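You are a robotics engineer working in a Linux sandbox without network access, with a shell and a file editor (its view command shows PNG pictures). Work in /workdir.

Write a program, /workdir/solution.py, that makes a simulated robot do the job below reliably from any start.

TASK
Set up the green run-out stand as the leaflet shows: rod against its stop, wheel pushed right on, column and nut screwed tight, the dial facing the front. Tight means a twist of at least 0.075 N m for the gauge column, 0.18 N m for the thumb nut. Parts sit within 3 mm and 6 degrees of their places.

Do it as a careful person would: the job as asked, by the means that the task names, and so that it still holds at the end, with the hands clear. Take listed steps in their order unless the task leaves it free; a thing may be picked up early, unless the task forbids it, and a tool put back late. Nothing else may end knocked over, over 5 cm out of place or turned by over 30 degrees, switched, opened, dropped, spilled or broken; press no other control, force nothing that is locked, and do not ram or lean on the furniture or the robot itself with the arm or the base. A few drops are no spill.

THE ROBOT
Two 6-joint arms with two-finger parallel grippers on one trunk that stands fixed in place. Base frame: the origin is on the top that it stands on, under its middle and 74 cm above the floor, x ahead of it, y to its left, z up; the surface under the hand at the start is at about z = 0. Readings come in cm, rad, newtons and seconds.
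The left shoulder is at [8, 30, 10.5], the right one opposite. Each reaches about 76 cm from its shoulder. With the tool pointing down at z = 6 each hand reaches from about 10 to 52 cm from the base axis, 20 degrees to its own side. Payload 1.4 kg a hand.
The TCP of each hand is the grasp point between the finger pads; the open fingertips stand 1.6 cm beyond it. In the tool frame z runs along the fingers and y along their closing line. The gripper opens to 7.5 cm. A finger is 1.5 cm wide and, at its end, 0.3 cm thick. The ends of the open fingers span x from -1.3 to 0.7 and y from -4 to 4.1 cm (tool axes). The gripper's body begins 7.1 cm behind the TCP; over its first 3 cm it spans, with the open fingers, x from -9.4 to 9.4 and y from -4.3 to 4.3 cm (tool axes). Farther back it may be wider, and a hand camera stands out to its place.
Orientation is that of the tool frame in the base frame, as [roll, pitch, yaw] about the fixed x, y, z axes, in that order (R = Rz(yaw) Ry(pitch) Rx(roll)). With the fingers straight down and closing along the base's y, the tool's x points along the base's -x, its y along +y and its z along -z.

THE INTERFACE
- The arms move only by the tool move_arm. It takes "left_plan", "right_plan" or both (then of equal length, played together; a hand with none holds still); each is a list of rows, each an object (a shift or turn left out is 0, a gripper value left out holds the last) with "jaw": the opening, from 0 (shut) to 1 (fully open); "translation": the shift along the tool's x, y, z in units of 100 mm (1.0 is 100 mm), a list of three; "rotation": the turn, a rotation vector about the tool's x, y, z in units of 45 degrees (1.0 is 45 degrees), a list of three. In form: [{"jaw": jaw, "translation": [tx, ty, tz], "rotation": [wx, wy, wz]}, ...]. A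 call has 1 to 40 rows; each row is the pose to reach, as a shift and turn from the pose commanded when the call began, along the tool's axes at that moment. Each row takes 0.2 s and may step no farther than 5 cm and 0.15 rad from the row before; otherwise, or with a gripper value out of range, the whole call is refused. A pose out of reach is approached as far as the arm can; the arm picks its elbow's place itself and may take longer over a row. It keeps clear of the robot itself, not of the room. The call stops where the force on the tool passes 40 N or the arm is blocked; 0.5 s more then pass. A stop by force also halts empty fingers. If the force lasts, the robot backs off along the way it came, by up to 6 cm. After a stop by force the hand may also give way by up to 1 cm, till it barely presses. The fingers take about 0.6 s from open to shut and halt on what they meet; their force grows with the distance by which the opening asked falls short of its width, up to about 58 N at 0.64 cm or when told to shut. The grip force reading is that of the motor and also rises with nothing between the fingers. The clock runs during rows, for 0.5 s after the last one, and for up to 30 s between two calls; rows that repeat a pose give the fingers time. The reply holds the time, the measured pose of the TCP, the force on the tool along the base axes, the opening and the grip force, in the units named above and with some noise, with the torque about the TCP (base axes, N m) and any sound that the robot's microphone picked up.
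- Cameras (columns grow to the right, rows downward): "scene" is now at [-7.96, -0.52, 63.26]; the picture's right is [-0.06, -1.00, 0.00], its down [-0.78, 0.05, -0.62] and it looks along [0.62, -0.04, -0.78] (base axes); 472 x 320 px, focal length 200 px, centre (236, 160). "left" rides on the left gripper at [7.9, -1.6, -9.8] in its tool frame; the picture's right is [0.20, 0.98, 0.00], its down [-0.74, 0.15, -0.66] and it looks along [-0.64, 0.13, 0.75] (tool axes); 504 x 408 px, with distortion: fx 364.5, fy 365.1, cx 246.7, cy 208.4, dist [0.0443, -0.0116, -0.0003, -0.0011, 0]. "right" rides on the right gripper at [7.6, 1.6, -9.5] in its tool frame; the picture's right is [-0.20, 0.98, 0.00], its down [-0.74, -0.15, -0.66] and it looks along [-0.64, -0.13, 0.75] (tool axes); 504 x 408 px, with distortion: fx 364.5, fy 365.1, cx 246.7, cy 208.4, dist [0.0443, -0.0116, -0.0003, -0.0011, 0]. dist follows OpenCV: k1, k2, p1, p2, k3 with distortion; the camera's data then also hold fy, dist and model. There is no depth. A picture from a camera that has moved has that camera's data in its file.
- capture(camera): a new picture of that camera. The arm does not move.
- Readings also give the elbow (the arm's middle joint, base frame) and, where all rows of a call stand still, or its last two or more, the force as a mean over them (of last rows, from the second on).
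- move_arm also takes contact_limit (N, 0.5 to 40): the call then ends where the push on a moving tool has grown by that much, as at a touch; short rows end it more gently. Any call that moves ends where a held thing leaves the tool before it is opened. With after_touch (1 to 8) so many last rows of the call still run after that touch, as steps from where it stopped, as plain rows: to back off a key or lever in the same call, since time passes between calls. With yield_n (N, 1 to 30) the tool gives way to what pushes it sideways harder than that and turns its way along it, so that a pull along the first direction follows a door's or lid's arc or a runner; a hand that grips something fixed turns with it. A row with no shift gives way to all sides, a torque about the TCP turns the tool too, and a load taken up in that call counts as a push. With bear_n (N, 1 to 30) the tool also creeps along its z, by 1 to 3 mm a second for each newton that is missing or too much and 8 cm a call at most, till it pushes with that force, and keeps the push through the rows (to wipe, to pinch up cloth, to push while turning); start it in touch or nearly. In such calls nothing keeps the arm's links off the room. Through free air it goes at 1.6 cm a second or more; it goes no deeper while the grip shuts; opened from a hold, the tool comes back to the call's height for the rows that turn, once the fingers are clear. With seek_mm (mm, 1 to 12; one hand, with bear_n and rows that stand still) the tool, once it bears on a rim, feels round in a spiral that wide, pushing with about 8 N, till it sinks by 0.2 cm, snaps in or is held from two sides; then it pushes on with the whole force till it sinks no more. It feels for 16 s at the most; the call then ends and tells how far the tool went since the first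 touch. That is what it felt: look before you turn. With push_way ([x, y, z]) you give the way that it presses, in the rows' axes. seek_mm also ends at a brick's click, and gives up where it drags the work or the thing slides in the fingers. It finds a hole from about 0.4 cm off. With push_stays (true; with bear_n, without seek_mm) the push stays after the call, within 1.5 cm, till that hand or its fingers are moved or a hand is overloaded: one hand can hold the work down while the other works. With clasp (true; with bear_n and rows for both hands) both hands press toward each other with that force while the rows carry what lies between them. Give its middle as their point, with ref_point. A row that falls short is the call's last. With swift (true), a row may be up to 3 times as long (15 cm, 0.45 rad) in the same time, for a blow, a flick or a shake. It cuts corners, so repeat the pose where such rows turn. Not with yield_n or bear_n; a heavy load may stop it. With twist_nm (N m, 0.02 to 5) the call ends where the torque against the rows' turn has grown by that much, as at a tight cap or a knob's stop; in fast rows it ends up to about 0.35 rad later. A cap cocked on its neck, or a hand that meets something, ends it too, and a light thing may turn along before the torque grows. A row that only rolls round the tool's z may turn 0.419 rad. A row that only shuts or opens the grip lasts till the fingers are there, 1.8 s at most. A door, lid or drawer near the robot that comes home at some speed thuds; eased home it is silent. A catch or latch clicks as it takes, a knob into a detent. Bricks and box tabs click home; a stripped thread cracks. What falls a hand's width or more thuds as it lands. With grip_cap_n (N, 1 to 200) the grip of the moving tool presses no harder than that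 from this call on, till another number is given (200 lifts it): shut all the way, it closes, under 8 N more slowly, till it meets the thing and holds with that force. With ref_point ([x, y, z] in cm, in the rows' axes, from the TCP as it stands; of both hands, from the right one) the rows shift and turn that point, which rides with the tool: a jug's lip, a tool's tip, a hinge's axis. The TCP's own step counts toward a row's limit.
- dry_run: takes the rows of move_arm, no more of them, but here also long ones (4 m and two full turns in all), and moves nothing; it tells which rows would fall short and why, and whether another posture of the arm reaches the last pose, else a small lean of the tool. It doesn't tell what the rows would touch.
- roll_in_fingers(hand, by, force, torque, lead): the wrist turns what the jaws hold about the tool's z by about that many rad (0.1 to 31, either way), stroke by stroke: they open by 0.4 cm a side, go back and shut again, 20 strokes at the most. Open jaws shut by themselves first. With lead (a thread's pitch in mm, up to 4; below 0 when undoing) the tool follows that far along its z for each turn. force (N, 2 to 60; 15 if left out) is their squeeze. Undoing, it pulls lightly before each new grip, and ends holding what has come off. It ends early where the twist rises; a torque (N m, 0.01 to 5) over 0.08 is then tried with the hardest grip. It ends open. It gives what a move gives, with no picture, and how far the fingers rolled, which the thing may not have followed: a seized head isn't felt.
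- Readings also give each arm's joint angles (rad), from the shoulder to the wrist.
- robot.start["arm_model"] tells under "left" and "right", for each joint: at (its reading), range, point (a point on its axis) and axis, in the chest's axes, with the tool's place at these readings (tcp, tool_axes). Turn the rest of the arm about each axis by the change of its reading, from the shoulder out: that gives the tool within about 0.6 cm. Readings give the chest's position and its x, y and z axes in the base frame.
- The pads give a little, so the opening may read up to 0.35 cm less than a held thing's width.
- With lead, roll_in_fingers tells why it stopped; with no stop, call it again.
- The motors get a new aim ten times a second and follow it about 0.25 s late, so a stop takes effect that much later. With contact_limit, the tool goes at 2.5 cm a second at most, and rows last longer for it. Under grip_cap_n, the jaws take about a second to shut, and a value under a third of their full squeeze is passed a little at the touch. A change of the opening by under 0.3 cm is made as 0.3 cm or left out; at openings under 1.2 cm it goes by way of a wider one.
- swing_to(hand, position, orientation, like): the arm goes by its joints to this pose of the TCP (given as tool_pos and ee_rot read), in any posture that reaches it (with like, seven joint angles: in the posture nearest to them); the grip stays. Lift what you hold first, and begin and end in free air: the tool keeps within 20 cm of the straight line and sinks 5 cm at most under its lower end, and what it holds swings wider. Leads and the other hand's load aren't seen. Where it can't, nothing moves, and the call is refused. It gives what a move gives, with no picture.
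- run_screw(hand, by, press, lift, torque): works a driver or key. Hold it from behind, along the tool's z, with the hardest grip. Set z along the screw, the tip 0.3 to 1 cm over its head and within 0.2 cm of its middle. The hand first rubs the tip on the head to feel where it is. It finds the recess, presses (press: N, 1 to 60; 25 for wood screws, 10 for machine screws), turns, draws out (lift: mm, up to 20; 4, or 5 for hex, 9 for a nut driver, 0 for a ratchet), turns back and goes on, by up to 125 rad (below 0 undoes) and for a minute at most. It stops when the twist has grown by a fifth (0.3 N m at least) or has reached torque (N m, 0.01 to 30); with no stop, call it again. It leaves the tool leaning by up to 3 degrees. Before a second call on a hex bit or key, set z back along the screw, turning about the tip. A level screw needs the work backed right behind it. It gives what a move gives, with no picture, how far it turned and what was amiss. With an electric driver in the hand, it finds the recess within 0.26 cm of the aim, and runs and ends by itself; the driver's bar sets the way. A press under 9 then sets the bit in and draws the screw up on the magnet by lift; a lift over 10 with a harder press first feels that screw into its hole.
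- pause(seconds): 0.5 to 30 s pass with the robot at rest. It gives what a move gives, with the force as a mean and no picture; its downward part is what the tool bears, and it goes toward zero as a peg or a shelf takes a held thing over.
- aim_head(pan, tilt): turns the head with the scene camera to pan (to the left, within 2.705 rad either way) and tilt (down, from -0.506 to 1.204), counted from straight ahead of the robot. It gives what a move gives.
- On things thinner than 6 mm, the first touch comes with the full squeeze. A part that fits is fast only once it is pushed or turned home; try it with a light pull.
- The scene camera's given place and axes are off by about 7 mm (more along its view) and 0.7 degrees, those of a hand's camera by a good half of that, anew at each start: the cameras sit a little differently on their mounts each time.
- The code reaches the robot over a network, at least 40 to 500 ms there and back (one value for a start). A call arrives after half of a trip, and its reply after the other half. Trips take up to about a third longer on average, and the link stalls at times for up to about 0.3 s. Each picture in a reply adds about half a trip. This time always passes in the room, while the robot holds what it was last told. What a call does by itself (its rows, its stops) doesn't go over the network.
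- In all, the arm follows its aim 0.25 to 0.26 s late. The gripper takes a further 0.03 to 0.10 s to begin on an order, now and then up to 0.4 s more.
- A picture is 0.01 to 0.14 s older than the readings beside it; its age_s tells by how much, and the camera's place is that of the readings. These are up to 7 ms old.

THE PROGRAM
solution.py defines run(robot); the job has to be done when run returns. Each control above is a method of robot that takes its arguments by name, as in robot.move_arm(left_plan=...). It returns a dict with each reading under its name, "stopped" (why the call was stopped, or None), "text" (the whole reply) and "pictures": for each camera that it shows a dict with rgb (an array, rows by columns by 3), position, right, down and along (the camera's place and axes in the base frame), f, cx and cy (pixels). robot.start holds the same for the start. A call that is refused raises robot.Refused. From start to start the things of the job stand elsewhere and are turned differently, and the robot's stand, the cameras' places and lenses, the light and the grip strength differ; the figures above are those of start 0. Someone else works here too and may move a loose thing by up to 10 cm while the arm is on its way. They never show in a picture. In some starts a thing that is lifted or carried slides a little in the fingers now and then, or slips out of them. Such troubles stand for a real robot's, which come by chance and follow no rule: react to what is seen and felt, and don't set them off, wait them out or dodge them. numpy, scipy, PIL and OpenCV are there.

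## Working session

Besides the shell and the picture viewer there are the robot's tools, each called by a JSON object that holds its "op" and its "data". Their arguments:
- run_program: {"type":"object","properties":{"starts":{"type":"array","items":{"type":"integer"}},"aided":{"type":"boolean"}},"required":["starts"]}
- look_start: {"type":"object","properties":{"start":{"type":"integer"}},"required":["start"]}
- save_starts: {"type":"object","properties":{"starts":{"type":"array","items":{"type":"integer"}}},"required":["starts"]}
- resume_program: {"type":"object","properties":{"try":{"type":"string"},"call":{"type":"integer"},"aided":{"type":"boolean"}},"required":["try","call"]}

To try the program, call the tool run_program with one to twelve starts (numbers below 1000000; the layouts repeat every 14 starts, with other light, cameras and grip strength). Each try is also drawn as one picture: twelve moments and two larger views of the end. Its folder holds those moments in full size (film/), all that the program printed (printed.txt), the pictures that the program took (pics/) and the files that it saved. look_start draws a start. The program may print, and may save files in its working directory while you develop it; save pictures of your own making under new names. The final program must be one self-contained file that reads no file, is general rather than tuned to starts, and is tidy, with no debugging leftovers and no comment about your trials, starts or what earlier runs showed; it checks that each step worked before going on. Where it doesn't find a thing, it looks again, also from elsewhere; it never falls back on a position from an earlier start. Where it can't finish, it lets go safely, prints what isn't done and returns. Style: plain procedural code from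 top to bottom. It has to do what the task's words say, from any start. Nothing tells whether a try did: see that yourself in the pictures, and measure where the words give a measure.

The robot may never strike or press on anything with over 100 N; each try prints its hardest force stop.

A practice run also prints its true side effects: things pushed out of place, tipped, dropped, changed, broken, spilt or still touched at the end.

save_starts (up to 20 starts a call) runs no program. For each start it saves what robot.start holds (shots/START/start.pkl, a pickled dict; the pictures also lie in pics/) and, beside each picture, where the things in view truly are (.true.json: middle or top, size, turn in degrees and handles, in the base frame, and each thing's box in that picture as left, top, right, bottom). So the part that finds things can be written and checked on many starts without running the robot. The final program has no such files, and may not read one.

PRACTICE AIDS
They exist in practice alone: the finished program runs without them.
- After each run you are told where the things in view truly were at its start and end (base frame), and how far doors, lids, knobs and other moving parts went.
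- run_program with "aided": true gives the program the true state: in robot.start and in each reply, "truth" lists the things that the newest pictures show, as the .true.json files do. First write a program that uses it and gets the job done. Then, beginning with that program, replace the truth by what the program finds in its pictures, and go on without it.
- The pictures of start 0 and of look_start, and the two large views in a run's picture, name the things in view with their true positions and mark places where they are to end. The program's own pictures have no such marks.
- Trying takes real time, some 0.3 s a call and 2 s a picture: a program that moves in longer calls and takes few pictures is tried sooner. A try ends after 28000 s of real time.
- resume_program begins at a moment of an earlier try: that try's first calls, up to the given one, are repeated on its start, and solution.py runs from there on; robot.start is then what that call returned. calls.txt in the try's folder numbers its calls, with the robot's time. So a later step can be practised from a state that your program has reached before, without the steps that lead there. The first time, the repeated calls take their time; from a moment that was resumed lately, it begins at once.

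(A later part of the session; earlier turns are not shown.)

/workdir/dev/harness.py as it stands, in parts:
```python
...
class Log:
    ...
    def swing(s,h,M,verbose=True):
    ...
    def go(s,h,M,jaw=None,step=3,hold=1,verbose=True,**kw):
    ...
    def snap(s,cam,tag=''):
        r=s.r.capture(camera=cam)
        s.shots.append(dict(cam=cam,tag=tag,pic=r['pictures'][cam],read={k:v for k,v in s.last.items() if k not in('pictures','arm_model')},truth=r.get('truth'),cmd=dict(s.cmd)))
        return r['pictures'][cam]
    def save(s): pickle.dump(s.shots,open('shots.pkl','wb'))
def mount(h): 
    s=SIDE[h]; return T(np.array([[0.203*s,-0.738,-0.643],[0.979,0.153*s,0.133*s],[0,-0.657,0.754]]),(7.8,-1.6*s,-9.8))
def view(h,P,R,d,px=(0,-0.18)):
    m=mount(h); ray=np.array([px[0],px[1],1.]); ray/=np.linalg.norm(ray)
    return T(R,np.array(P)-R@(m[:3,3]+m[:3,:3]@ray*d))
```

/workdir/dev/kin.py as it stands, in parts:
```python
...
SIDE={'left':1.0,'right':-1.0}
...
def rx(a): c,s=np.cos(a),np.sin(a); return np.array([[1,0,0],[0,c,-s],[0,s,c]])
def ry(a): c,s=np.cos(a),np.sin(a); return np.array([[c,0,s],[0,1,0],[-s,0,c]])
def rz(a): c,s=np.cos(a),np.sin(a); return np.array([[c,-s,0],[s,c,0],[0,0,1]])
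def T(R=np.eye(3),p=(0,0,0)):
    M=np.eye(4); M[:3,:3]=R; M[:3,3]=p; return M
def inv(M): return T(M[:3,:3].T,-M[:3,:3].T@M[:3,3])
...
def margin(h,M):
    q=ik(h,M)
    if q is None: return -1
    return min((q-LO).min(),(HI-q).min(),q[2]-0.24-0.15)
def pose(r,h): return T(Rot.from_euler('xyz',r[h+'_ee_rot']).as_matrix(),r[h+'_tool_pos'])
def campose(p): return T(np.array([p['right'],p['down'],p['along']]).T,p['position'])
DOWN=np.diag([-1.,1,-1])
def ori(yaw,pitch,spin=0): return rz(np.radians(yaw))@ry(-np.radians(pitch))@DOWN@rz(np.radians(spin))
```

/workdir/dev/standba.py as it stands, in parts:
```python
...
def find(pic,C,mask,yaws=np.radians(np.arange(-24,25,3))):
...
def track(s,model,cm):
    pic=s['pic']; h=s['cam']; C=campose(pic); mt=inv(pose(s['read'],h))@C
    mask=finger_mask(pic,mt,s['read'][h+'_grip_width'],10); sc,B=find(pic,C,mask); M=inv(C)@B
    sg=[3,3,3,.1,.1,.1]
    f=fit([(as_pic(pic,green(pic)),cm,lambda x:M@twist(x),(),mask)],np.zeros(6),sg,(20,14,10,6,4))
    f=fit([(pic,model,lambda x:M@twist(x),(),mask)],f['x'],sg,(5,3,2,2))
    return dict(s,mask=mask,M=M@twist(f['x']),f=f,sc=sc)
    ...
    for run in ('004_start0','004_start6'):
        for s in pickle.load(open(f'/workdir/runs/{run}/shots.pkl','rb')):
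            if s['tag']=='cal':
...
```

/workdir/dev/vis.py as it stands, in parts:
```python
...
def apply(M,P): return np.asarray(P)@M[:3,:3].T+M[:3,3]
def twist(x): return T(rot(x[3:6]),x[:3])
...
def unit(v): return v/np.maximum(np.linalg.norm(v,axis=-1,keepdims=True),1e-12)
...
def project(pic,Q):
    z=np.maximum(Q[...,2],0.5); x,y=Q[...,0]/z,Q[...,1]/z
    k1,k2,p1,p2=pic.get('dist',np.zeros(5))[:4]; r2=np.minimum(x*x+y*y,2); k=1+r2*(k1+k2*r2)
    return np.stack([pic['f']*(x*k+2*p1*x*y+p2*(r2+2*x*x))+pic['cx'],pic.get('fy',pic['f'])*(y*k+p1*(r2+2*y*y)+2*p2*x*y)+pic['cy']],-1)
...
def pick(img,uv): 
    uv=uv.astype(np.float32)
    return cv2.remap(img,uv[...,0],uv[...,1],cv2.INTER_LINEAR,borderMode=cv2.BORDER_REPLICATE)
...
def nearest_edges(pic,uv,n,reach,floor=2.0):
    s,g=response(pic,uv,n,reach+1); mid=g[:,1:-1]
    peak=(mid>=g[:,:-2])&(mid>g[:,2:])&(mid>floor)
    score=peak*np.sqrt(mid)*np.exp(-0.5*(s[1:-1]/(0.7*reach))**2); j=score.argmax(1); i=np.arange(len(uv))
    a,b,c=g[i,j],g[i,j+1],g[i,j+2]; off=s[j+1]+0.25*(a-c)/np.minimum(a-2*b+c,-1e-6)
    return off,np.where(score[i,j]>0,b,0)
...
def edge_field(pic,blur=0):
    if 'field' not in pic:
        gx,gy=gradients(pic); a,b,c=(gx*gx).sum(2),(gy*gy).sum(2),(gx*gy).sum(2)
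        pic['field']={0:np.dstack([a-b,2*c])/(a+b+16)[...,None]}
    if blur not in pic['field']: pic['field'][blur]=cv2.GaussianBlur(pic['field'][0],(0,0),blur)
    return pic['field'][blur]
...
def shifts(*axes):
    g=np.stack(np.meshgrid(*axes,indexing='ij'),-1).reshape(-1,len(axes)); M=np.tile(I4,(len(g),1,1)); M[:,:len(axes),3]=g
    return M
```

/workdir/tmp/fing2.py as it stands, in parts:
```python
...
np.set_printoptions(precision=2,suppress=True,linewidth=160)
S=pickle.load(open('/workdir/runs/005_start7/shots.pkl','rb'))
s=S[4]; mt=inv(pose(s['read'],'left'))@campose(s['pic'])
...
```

View /workdir/tmp/a.png

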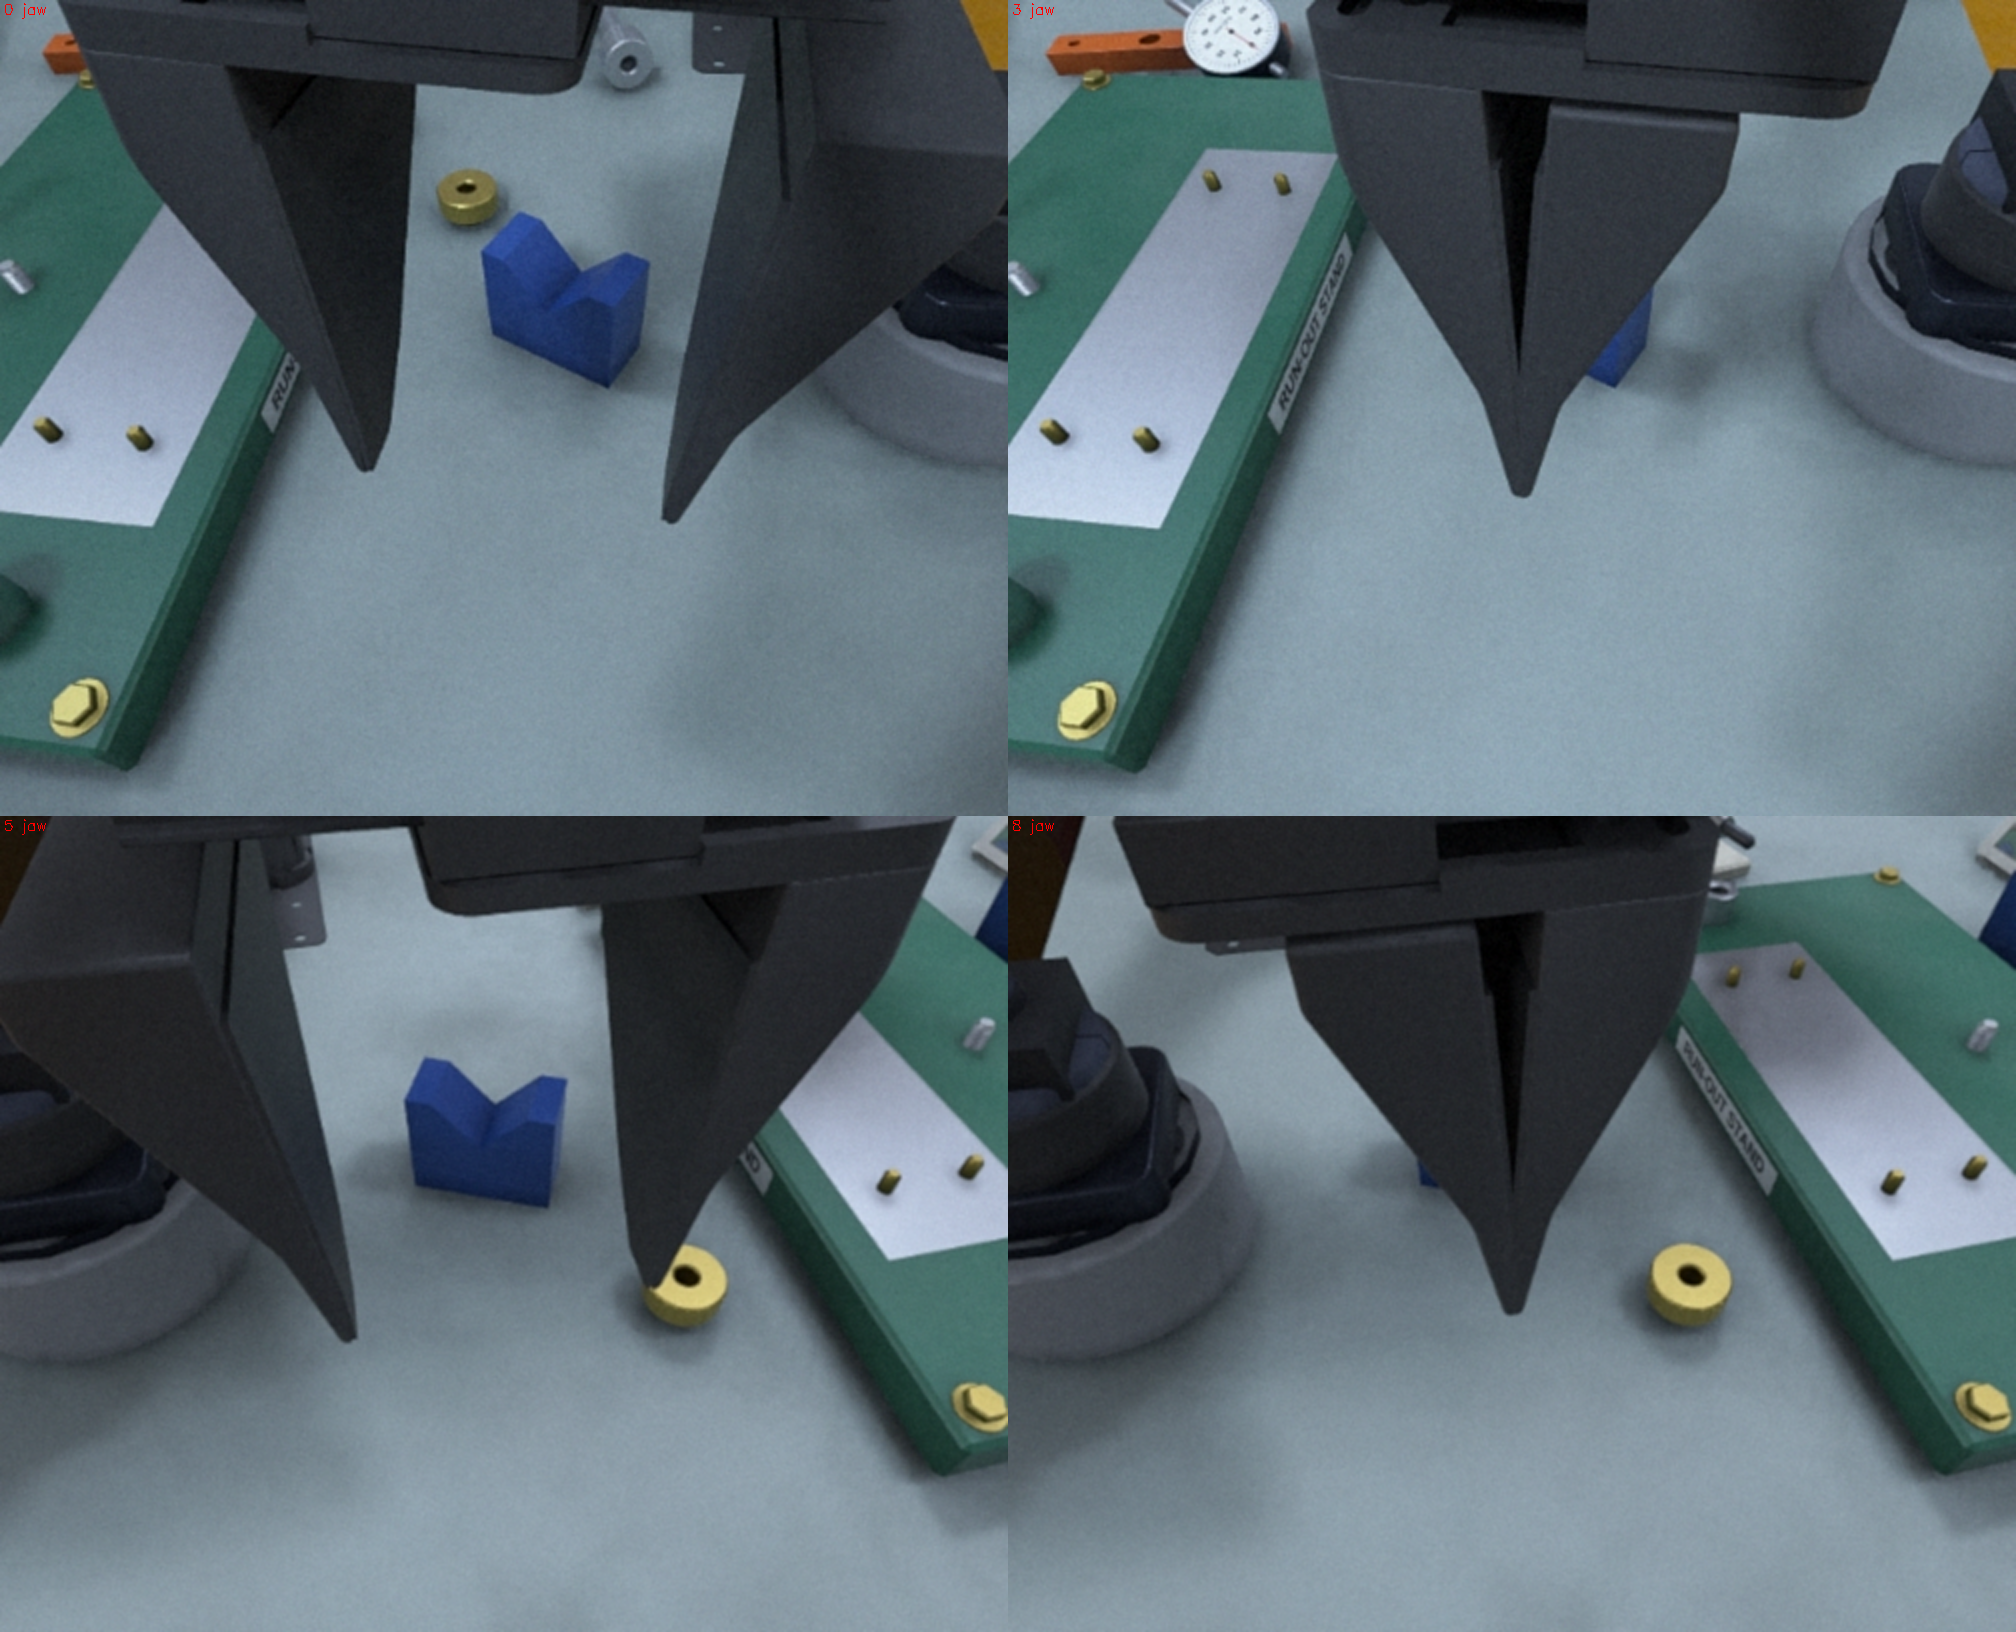

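```bash
cd /workdir/dev; export OMP_NUM_THREADS=1 OPENBLAS_NUM_THREADS=1; cat > fingba.py <<'E'
from vis import *; import pickle
np.set_printoptions(precision=3,suppress=True,linewidth=170)
G={}
for run in ('005_start7','005_start12'):
    for s in pickle.load(open(f'/workdir/runs/{run}/shots.pkl','rb')):
        if s['tag']=='jaw': h=s['cam']; G.setdefault((run,h),[]).append((s['pic'],s['read'][h+'_grip_width'],inv(pose(s['read'],h))@campose(s['pic'])))
for n in range(14):
    r=pickle.load(open(f'/workdir/shots/{n}/start.pkl','rb'))
    for h in SIDE: p=r['pictures'][h]; G[n,h]=[(p,r[h+'_grip_width'],inv(pose(r,h))@campose(p))]
V0=np.array([(.45,.3,1.6),(.8,.62,-1.5),(.95,1.8,-4.8),(-.5,0,1.6),(-2.9,0,-1.5),(-6,0,-4.8),(.45,0,1.6)])
SEG=[(0,1,8,0),(1,2,10,0),(3,4,5,3.5),(4,5,12,3.5)]
def pts(V,w):
    P,D=[],[]
    for s in (1,-1):
        for a,b,n,least in SEG:
            if w<least: continue
            t=np.linspace(.12,.88,n)[:,None]; P.append((V[a]+t*(V[b]-V[a])+(0,w/2,0))*(1,s,1)); D.append(np.tile((V[b]-V[a])*(1,s,1),(n,1)))
    return np.concatenate(P),np.concatenate(D)
def edges(pic,uv,n,reach):
    off,g=nearest_edges(pic,uv,n,reach); return off,g
V=V0.copy(); X={k:np.zeros(6) for k in G}; sg=np.array([.3,.3,.3,.006,.006,.006])
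def tipinit(k):
    pic,w,mt=G[k][-1]; P,D=pts(V,w); best=[]
    for d in shifts(*[np.arange(-.9,.91,.06)]*2):
        uv=project(pic,apply(d@inv(mt),P)); t=unit(project(pic,apply(d@inv(mt),P+.01*D))-uv); n=np.c_[-t[:,1],t[:,0]]
        best.append(((pick(edge_field(pic,1.5),uv[None])[0]*np.c_[n[:,0]**2-n[:,1]**2,2*n[:,0]*n[:,1]]).sum(1).mean(),*d[:3,3]))
    X[k][:3]=max(best)[1:]
for k in G: tipinit(k)
for it,reach in enumerate((8,6,5,4,4,3,3,3,2,2,2)):
    A=np.eye(V.size)*4.; b=4*(V-V0).ravel(); keep={}; rs=[]
    for i in (10,13,16): A[i,i]+=0 
    for k,L in G.items():
        Jp,Jg,R,W=[],[],[],[]
        for pic,w,mt in L:
            f=lambda V,x: project(pic,apply(twist(x)@inv(mt),pts(V,w)[0])); P,D=pts(V,w); uv=f(V,X[k]); t=unit(project(pic,apply(twist(X[k])@inv(mt),P+.01*D))-uv); n=np.c_[-t[:,1],t[:,0]]
            off,g=edges(pic,uv,n,reach); R.append(-off); W.append(np.minimum(g/8,1)/(1+(off/max(reach/3,.6))**2)**2); rs.append(off[g>0])
            Jp.append(np.stack([((f(V,X[k]+1e-4*e)-uv)*n).sum(1)/1e-4 for e in np.eye(6)],1)); Jg.append(np.stack([((f(V+1e-4*e.reshape(-1,3),X[k])-uv)*n).sum(1)/1e-4 for e in np.eye(V.size)],1))
        Jp,Jg,r,w=map(np.concatenate,(Jp,Jg,R,W)); w=w*4
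        Hp=np.linalg.inv(Jp.T@(Jp*w[:,None])+np.diag(1/sg**2)); Hx=Jp.T@(Jg*w[:,None]); bp=Jp.T@(w*r)+X[k]/sg**2
        A+=Jg.T@(Jg*w[:,None])-Hx.T@Hp@Hx; b+=Jg.T@(w*r)-Hx.T@Hp@bp; keep[k]=Hp,Hx,bp
    dg=-np.linalg.solve(A,b)*(it>0); V=V+dg.reshape(-1,3)
    for k,(Hp,Hx,bp) in keep.items(): X[k]=X[k]-Hp@(bp+Hx@dg)
    print(reach,np.median(np.abs(np.concatenate(rs))).round(3))
print(V); Z=np.array(list(X.values())); print(Z.mean(0),Z.std(0))
for k in list(G)[:7]: print(k,X[k],np.sqrt(np.diag(keep[k][0])),G[k][0][2][:3,3])
ims=[]
for k,i in ((('005_start7','left'),0),(('005_start7','right'),2),((8,'left'),0),((3,'right'),0)):
    pic,w,mt=G[k][i]; im=cv2.resize(pic['rgb'][:,:,::-1],None,fx=2,fy=2,interpolation=cv2.INTER_CUBIC)
    for p in project(pic,apply(twist(X[k])@inv(mt),np.r_[pts(V,w)[0],*[(V[[0,3,6]]+(0,w/2,0))*(1,s,1) for s in(1,-1)]])): cv2.circle(im,tuple(int(x) for x in ((p+.5)*2-.5)*8),9,(0,0,255),-1,cv2.LINE_AA,3)
    ims.append(im[::-1,::-1][:600])
cv2.imwrite('/workdir/tmp/a.png',np.vstack([np.hstack(ims[:2]),np.hstack(ims[2:])]))
E
python fingba.py
```

```text
Traceback (most recent call last):
  File "/workdir/dev/fingba.py", line 5, in <module>
    for s in pickle.load(open(f'/workdir/runs/{run}/shots.pkl','rb')):
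                         ~~~~^^^^^^^^^^^^^^^^^^^^^^^^^^^^^^^^^^^^^^^
FileNotFoundError: [Errno 2] No such file or directory: '/workdir/runs/005_start12/shots.pkl'
```

View /workdir/tmp/a.png

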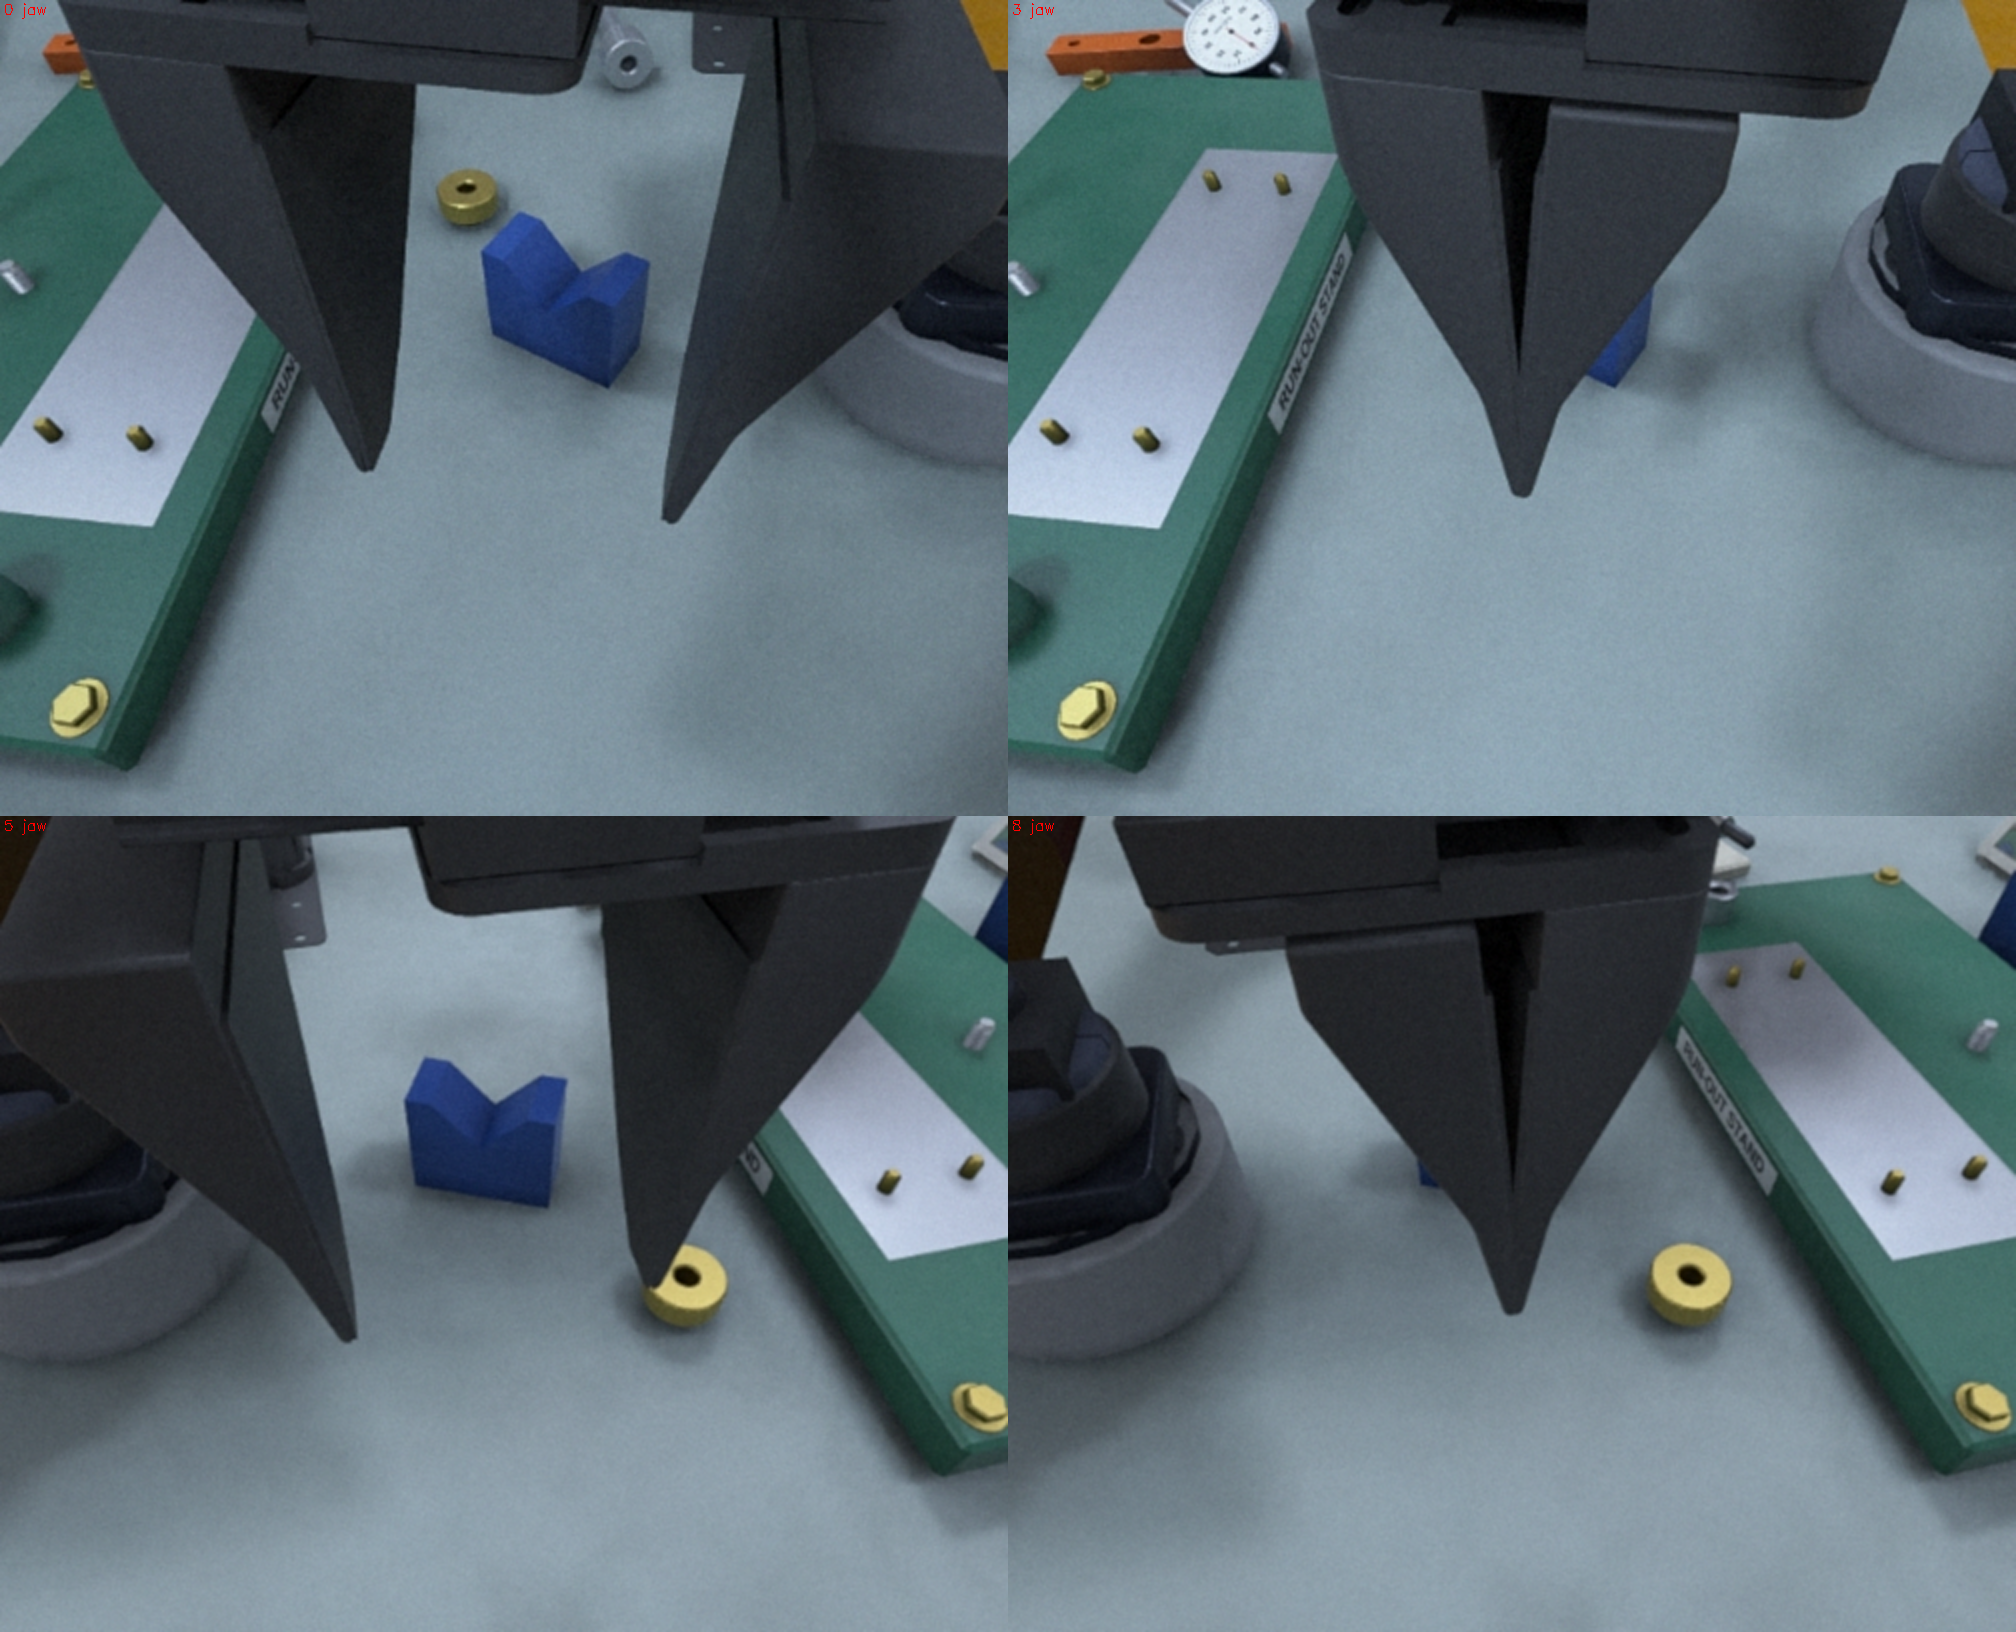

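```bash
cd /workdir; cat > solution.py <<'E'
import sys; sys.path.insert(0,'/workdir/dev')
from harness import *
from standba import find
def run(robot):
    sys.stdout=open('log.txt','w',buffering=1)
    L=Log(robot); rng=np.random.default_rng(2)
    tr={t['name']:np.array(t['centre']) for t in robot.start['truth']}
    sc=robot.start['pictures']['scene']; B=find(sc,campose(sc),np.zeros(sc['rgb'].shape[:2],bool))[1]; print(B)
    park=lambda h: L.swing(h,T(ori(10*SIDE[h],20),(32,36*SIDE[h],22)))
    for h in SIDE: park(h)
    def views(h,name,P,n,dist,zmin,same):
        s=SIDE[h]; k=0; az=np.arctan2(P[1]-30*s,P[0]-6); Q=[]
        for _ in range(40000):
            R=rz(az+rng.uniform(-.7,.7))@rx(rng.uniform(-.7,.7))@ry(-rng.uniform(-0.6,0.6))@DOWN@rz(rng.uniform(-2,2))
            M=view(h,P,R,rng.uniform(*dist),(0,-0.15))
            if margin(h,M)<0.06 or M[2,3]<zmin or M[0,3]>45 or np.hypot(M[0,3]-B[0,3]-11.6,M[1,3]-B[1,3])<12 and M[2,3]<16: continue
            C=M@mount(h)
            if C[2,3]<16 or min(np.hypot(*X[:2,3]) for X in (M,C))<17 or M[1,3]*s<-12 or min(np.hypot(*(X[:2,3]-(6,30*s))) for X in (M,C))<14: continue
            d=np.r_[C[:3,2],C[:3,0]*(name=='cal')]
            if any(np.linalg.norm(d-e)<same for e in Q): continue
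            Q.append(d)
            if L.swing(h,M) is None: continue
            L.snap(h,name); k+=1
            if k==n: break
    for h in SIDE:
        s=SIDE[h]
        M=T(ori(-90*s,0),(13,14*s,13)); L.swing(h,M)
        for j in (0.6,0.3,0,1):
            L.go(h,M,jaw=j,hold=4); L.snap(h,'jaw')
        park(h)
        views(h,'cal',B[:3,3]+(3,0,2),18,(20,48),14,.5)
        park(h)
    for name,h,n in (('gauge arm','right',4),('dial gauge','right',8),('gauge column','right',7),('thumb nut','right',3)):
        if name in tr: views(h,name,tr[name],n,(14,23),13 if name=='gauge column' else 11,.35)
    park('right')
    L.save()
E
```

```text
(no output)
```

{"op": "run_program", "data": {"starts": [0,1,6,8,11], "aided": true}}

```text
start 0: the program ran to its end; ended at 147 s after 125 calls; force stops 0; side effects: none; picture: runs/006_start0/film.png
truly, at the start (base frame, cm): dowelled vee block middle [16.1, 18.8, 2.3], turned 64.0 degrees; dowelled vee block middle [27.0, 30.6, 2.3], turned 95.0 degrees; end stop middle [38.2, -38.0, 3.7], turned -84.0 degrees; test rod middle [44.4, 32.6, 3.2], turned -79.0 degrees; turning wheel middle [38.5, 27.4, 4.2], turned -79.0 degrees; height sleeve middle [47.4, -17.2, 2.5], turned -88.0 degrees; gauge arm middle [43.7, -28.8, 0.7], turned -90.0 degrees; dial gauge middle [40.0, -13.8, 3.2], turned -112.0 degrees; gauge column middle [16.2, -24.1, 0.9], turned -147.0 degrees; thumb nut middle [29.5, -28.2, 0.8], turned 48.0 degrees; cradle board middle [40.9, 31.9, 1.6], turned -79.0 degrees; gauge board middle [42.2, -37.6, 2.8], turned -84.0 degrees; leaflet middle [62.4, 2.1, 13.3], turned -90.0 degrees
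truly, at the end (base frame, cm): dowelled vee block middle [16.1, 18.8, 2.3], turned 64.0 degrees; dowelled vee block middle [27.0, 30.6, 2.3], turned 95.0 degrees; end stop middle [38.2, -38.0, 3.7], turned -84.0 degrees; test rod middle [44.4, 32.6, 3.2], turned -79.0 degrees; turning wheel middle [38.5, 27.4, 4.2], turned -79.0 degrees; height sleeve middle [47.4, -17.2, 2.5], turned -88.0 degrees; gauge arm middle [43.7, -28.8, 0.7], turned -90.0 degrees; dial gauge middle [40.0, -13.8, 3.2], turned -112.0 degrees; gauge column middle [16.2, -24.1, 0.9], turned -147.0 degrees; thumb nut middle [29.5, -28.2, 0.8], turned 48.0 degrees; gauge board middle [42.2, -37.6, 2.8], turned -84.0 degrees; cradle board middle [40.9, 31.9, 1.6], turned -79.0 degrees

start 1: the program ran to its end; ended at 107 s after 109 calls; force stops 0; side effects: none; picture: runs/006_start1/film.png
truly, at the start (base frame, cm): dowelled vee block middle [17.0, 8.3, 2.3], turned 19.0 degrees; dowelled vee block middle [15.3, 20.5, 2.3], turned 17.0 degrees; end stop middle [41.6, -22.6, 3.7], turned -122.0 degrees; test rod middle [43.2, 38.0, 3.2], turned -101.0 degrees; turning wheel middle [35.8, 35.4, 4.2], turned -101.0 degrees; height sleeve middle [7.8, -15.4, 2.5], turned 155.0 degrees; gauge arm middle [20.0, -5.7, 0.7], turned -12.0 degrees; dial gauge middle [51.4, -35.6, 2.6], turned 23.0 degrees; gauge column middle [29.8, -28.3, 1.0], turned 42.0 degrees; thumb nut middle [28.2, -17.7, 0.8], turned -93.0 degrees; gauge board middle [44.9, -24.7, 2.8], turned -122.0 degrees; cradle board middle [39.8, 38.7, 1.6], turned -101.0 degrees; leaflet middle [61.4, 11.0, 13.3], turned -89.0 degrees
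truly, at the end (base frame, cm): dowelled vee block middle [17.0, 8.3, 2.3], turned 19.0 degrees; dowelled vee block middle [15.3, 20.5, 2.3], turned 17.0 degrees; end stop middle [41.6, -22.6, 3.7], turned -122.0 degrees; test rod middle [43.2, 38.0, 3.2], turned -101.0 degrees; turning wheel middle [35.8, 35.4, 4.2], turned -101.0 degrees; height sleeve middle [7.8, -15.4, 2.5], turned 155.0 degrees; gauge arm middle [20.0, -5.7, 0.7], turned -12.0 degrees; dial gauge middle [51.4, -35.6, 2.6], turned 23.0 degrees; gauge column middle [29.8, -28.3, 1.0], turned 42.0 degrees; thumb nut middle [28.2, -17.7, 0.8], turned -93.0 degrees; cradle board middle [39.8, 38.7, 1.6], turned -101.0 degrees; gauge board middle [44.9, -24.7, 2.8], turned -122.0 degrees; leaflet middle [61.4, 11.0, 13.3], turned -89.0 degrees

start 6: the program ran to its end; ended at 155 s after 121 calls; force stops 0; side effects: none; picture: runs/006_start6/film.png
truly, at the start (base frame, cm): dowelled vee block middle [19.0, 14.9, 2.3], turned 166.0 degrees; dowelled vee block middle [29.3, 41.5, 2.3], turned -22.0 degrees; end stop middle [28.1, -39.1, 3.7], turned -89.0 degrees; test rod middle [41.6, 25.5, 3.2], turned -96.0 degrees; turning wheel middle [34.6, 22.2, 4.2], turned -96.0 degrees; height sleeve middle [38.3, -27.4, 2.5], turned 89.0 degrees; gauge arm middle [48.3, 9.5, 0.7], turned -4.0 degrees; dial gauge middle [46.2, -31.6, 1.0], turned 153.0 degrees; gauge column middle [20.7, -20.0, 5.1], turned -110.0 degrees; thumb nut middle [24.5, -28.8, 0.8], turned -33.0 degrees; cradle board middle [38.2, 25.8, 1.6], turned -96.0 degrees; gauge board middle [32.1, -39.1, 2.8], turned -89.0 degrees; leaflet middle [62.2, -5.6, 13.3], turned -90.0 degrees
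truly, at the end (base frame, cm): dowelled vee block middle [19.0, 14.9, 2.3], turned 166.0 degrees; dowelled vee block middle [29.3, 41.5, 2.3], turned -22.0 degrees; end stop middle [28.1, -39.1, 3.7], turned -89.0 degrees; test rod middle [41.6, 25.5, 3.2], turned -96.0 degrees; turning wheel middle [34.6, 22.2, 4.2], turned -96.0 degrees; height sleeve middle [38.3, -27.4, 2.5], turned 89.0 degrees; gauge arm middle [48.3, 9.5, 0.7], turned -4.0 degrees; dial gauge middle [46.2, -31.6, 1.0], turned 153.0 degrees; gauge column middle [20.7, -20.0, 5.1], turned -110.0 degrees; thumb nut middle [24.5, -28.8, 0.8], turned -33.0 degrees; gauge board middle [32.1, -39.1, 2.8], turned -89.0 degrees; cradle board middle [38.2, 25.8, 1.6], turned -96.0 degrees

start 8: the program ran to its end; ended at 132 s after 137 calls; force stops 0; side effects: none; picture: runs/006_start8/film.png
truly, at the start (base frame, cm): dowelled vee block middle [6.5, 10.1, 2.3], turned -65.0 degrees; dowelled vee block middle [16.6, 32.5, 2.3], turned 101.0 degrees; end stop middle [28.4, -34.1, 3.7], turned -96.0 degrees; test rod middle [46.9, 38.5, 3.2], turned -74.0 degrees; turning wheel middle [41.6, 32.8, 4.2], turned -74.0 degrees; height sleeve middle [43.8, -29.8, 2.5], turned -85.0 degrees; gauge arm middle [37.4, -18.2, 0.7], turned -88.0 degrees; dial gauge middle [45.7, -18.5, 2.1], turned 142.0 degrees; gauge column middle [27.6, -26.5, 5.1], turned -114.0 degrees; thumb nut middle [15.5, -14.5, 0.8], turned -52.0 degrees; cradle board middle [43.6, 37.5, 1.6], turned -74.0 degrees; gauge board middle [32.4, -34.5, 2.8], turned -96.0 degrees; leaflet middle [60.3, -4.2, 13.3], turned -93.0 degrees
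truly, at the end (base frame, cm): dowelled vee block middle [6.5, 10.1, 2.3], turned -65.0 degrees; dowelled vee block middle [16.6, 32.5, 2.3], turned 101.0 degrees; end stop middle [28.4, -34.1, 3.7], turned -96.0 degrees; test rod middle [46.9, 38.5, 3.2], turned -74.0 degrees; turning wheel middle [41.6, 32.8, 4.2], turned -74.0 degrees; height sleeve middle [43.8, -29.8, 2.5], turned -85.0 degrees; gauge arm middle [37.4, -18.2, 0.7], turned -88.0 degrees; dial gauge middle [45.7, -18.5, 2.1], turned 142.0 degrees; gauge column middle [27.6, -26.5, 5.1], turned -114.0 degrees; thumb nut middle [15.5, -14.5, 0.8], turned -52.0 degrees; gauge board middle [32.4, -34.5, 2.8], turned -96.0 degrees; cradle board middle [43.6, 37.5, 1.6], turned -74.0 degrees; leaflet middle [60.3, -4.2, 13.3], turned -93.0 degrees

start 11: the program ran to its end; ended at 131 s after 119 calls; force stops 0; side effects: none; picture: runs/006_start11/film.png
truly, at the start (base frame, cm): dowelled vee block middle [25.4, 37.2, 2.3], turned 97.0 degrees; dowelled vee block middle [17.7, 17.6, 2.3], turned 19.0 degrees; end stop middle [35.7, -23.9, 3.6], turned -139.0 degrees; test rod middle [41.5, 41.9, 3.2], turned -93.0 degrees; turning wheel middle [34.7, 38.2, 4.2], turned -93.0 degrees; height sleeve middle [31.1, -37.4, 2.5], turned -121.0 degrees; gauge arm middle [49.0, -28.7, 0.7], turned 3.0 degrees; dial gauge middle [45.0, -22.5, 2.1], turned -90.0 degrees; gauge column middle [17.0, -20.0, 1.0], turned -136.0 degrees; thumb nut middle [18.5, -6.6, 0.8], turned 111.0 degrees; gauge board middle [38.4, -25.5, 2.8], turned -90.0 degrees; cradle board middle [38.0, 42.0, 1.6], turned -93.0 degrees; leaflet middle [62.0, -1.7, 13.3], turned -90.0 degrees
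truly, at the end (base frame, cm): dowelled vee block middle [25.4, 37.2, 2.3], turned 97.0 degrees; dowelled vee block middle [17.7, 17.6, 2.3], turned 19.0 degrees; end stop middle [36.6, -20.2, 1.2], turned 150.0 degrees; test rod middle [41.5, 41.9, 3.2], turned -93.0 degrees; turning wheel middle [34.7, 38.2, 4.2], turned -93.0 degrees; height sleeve middle [31.1, -37.4, 2.5], turned -121.0 degrees; gauge arm middle [49.0, -28.7, 0.7], turned 3.0 degrees; dial gauge middle [45.0, -22.5, 2.1], turned -90.0 degrees; gauge column middle [17.0, -20.0, 1.0], turned -136.0 degrees; thumb nut middle [18.5, -6.6, 0.8], turned 111.0 degrees; cradle board middle [38.0, 42.0, 1.6], turned -93.0 degrees; gauge board middle [38.4, -25.5, 2.8], turned -90.0 degrees
```

```bash
cd /workdir/dev; export OMP_NUM_THREADS=1 OPENBLAS_NUM_THREADS=1; sed -i "s/('005_start7','005_start12')/('005_start7','006_start0','006_start1','006_start6','006_start8','006_start11')/; s/for n in range(14):/for n in (2,3,4,5,9,10,12,13):/; s/((8,'left'),0)/(('006_start8','left'),3)/" fingba.py; python fingba.py; cd ..; python - <<'E'
import pickle
for s in pickle.load(open('runs/006_start11/shots.pkl','rb')):
    t=[x for x in s['truth'] if x['name']=='end stop']
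    if t: print(s['read']['time'],s['cam'],s['tag'],s['read']['right_tool_pos'],t[0]['centre'],t[0]['tilt'])
E
```

```text
8 1.626
6 1.085
5 0.824
4 0.673
4 0.581
3 0.519
3 0.491
3 0.447
2 0.385
2 0.354
2 0.333
[[ 0.606  0.277  1.604]
 [ 0.738  0.688 -1.295]
 [ 0.797  2.051 -4.699]
 [-0.539 -0.045  1.629]
 [-5.673  0.207 -4.43 ]
 [-5.763  0.159 -4.88 ]
 [ 0.45   0.     1.6  ]]
[-0.065  0.034 -0.012 -0.001  0.003 -0.002] [0.291 0.21  0.347 0.005 0.007 0.006]
('005_start7', 'left') [-0.01  -0.018  0.339  0.001 -0.001 -0.002] [0.016 0.015 0.016 0.001 0.001 0.001] [ 7.947 -1.582 -9.879]
('005_start7', 'right') [ 0.572 -0.133  0.473 -0.012 -0.009  0.002] [0.018 0.016 0.02  0.002 0.001 0.001] [ 7.763  1.785 -9.754]
('006_start0', 'left') [-0.203  0.177 -0.332 -0.002  0.009  0.005] [0.016 0.02  0.015 0.002 0.001 0.001] [ 7.954 -1.678 -9.83 ]
('006_start0', 'right') [ 0.299 -0.043  0.496 -0.006  0.021 -0.015] [0.035 0.038 0.046 0.004 0.003 0.001] [ 7.637  1.698 -9.406]
('006_start1', 'left') [-0.067 -0.008 -0.432 -0.005  0.003 -0.004] [0.024 0.021 0.019 0.002 0.002 0.001] [ 7.853 -1.686 -9.807]
('006_start1', 'right') [ 0.11  -0.063 -0.322  0.    -0.003 -0.004] [0.014 0.015 0.012 0.001 0.001 0.001] [ 7.95   1.544 -9.767]
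('006_start6', 'left') [-0.39   0.151  0.371 -0.001  0.007 -0.003] [0.017 0.02  0.018 0.002 0.001 0.001] [ 7.865 -1.727 -9.84 ]
6.3 left jaw [31.85, -36.02, 21.79] [35.7, -23.9, 3.6] 0
8.7 left jaw [31.86, -36.02, 21.81] [35.7, -23.9, 3.6] 0
11.0 left jaw [31.87, -36.07, 21.83] [35.7, -23.9, 3.6] 0
13.6 left jaw [31.88, -36.07, 21.85] [35.7, -23.9, 3.6] 0
17.6 left cal [31.9, -36.07, 21.87] [35.7, -23.9, 3.6] 0
19.2 left cal [31.9, -36.08, 21.88] [35.7, -23.9, 3.6] 0
20.9 left cal [31.92, -36.04, 21.89] [35.7, -23.9, 3.6] 0
22.7 left cal [31.92, -36.05, 21.9] [35.7, -23.9, 3.6] 0
24.6 left cal [31.93, -36.03, 21.91] [35.7, -23.9, 3.6] 0
26.1 left cal [31.93, -36.05, 21.91] [35.7, -23.9, 3.6] 0
27.6 left cal [31.94, -36.04, 21.92] [35.7, -23.9, 3.6] 0
29.1 left cal [31.95, -36.03, 21.92] [35.7, -23.9, 3.6] 0
31.1 left cal [31.94, -36.05, 21.93] [35.7, -23.9, 3.6] 0
33.5 left cal [31.95, -36.05, 21.94] [35.7, -23.9, 3.6] 0
35.1 left cal [31.95, -36.05, 21.94] [35.7, -23.9, 3.6] 0
37.3 left cal [31.96, -36.04, 21.96] [35.7, -23.9, 3.6] 0
39.9 left cal [31.96, -36.04, 21.97] [35.7, -23.9, 3.6] 0
41.9 left cal [31.97, -36.04, 21.97] [35.7, -23.9, 3.6] 0
43.5 left cal [31.97, -36.04, 21.98] [35.7, -23.9, 3.6] 0
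45.8 left cal [31.97, -36.04, 21.98] [35.7, -23.9, 3.6] 0
48.4 left cal [31.98, -36.04, 21.99] [35.7, -23.9, 3.6] 0
50.3 left cal [31.98, -36.05, 21.99] [35.7, -23.9, 3.6] 0
56.8 right jaw [13.02, -13.89, 13.07] [35.7, -23.9, 3.6] 0
59.1 right jaw [13.03, -13.88, 13.03] [35.7, -23.9, 3.6] 0
61.3 right jaw [13.05, -13.9, 13.05] [35.7, -23.9, 3.6] 0
63.8 right jaw [13.0, -14.02, 12.97] [35.7, -23.9, 3.6] 0
67.4 right cal [28.73, -1.29, 14.2] [35.7, -23.9, 3.6] 0
69.3 right cal [32.64, -5.09, 14.22] [35.7, -23.9, 3.6] 0
71.4 right cal [22.88, 8.08, 16.41] [35.7, -23.9, 3.6] 0
73.5 right cal [22.23, -9.0, 26.28] [35.7, -23.9, 3.6] 0
75.7 right cal [27.56, 2.16, 15.79] [35.7, -23.9, 3.6] 0
77.8 right cal [27.53, 1.07, 16.77] [35.7, -23.9, 3.6] 0
79.5 right cal [18.34, -6.41, 14.96] [35.7, -23.9, 3.6] 0
81.1 right cal [27.89, -5.39, 13.94] [35.7, -23.9, 3.6] 0
82.9 right cal [36.06, -4.38, 14.01] [35.7, -23.9, 3.6] 0
84.6 right cal [31.05, 5.85, 17.89] [35.7, -23.9, 3.6] 0
86.3 right cal [28.52, -1.82, 21.0] [35.7, -23.9, 3.6] 0
88.9 right cal [31.39, 8.17, 20.41] [35.7, -23.9, 3.6] 0
90.6 right cal [29.65, 1.41, 14.37] [35.7, -23.9, 3.6] 0
92.1 right cal [20.51, -7.84, 19.35] [35.7, -23.9, 3.6] 0
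93.7 right cal [25.99, -10.56, 18.26] [35.7, -23.9, 3.6] 0
95.8 right cal [24.41, 9.11, 14.83] [35.7, -23.9, 3.6] 0
98.3 right cal [30.74, 2.96, 16.85] [35.7, -23.9, 3.6] 0
100.5 right cal [27.34, -21.06, 15.2] [35.7, -23.9, 3.6] 0
106.4 right dial gauge [43.36, -20.77, 11.2] [35.7, -23.9, 3.6] 0
108.5 right dial gauge [42.48, -19.29, 11.41] [35.7, -23.9, 3.6] 0
110.1 right dial gauge [44.75, -23.04, 11.11] [35.7, -23.9, 3.6] 0
111.8 right dial gauge [40.4, -21.01, 11.08] [35.7, -23.9, 3.6] 0
113.7 right dial gauge [40.86, -24.15, 11.34] [35.7, -23.9, 3.6] 0
115.8 right dial gauge [42.58, -23.24, 11.37] [36.6, -20.2, 1.2] 101
117.9 right dial gauge [43.72, -27.33, 11.07] [36.6, -20.2, 1.2] 101
120.6 right dial gauge [44.26, -18.85, 11.09] [36.6, -20.2, 1.2] 101
125.6 right thumb nut [19.64, -5.96, 11.03] [36.6, -20.2, 1.2] 101
127.2 right thumb nut [17.37, -8.19, 11.08] [36.6, -20.2, 1.2] 101
129.1 right thumb nut [20.12, -7.34, 11.12] [36.6, -20.2, 1.2] 101
```

```bash
cd /workdir; python - <<'E'
import cv2
im=cv2.imread('tmp/a.png'); H=600
a=np=None
import numpy as np
cv2.imwrite('tmp/b.png',np.hstack([im[:600,100:800],im[600:,1008+50:1008+850]]))
E
```

```text
(no output)
```

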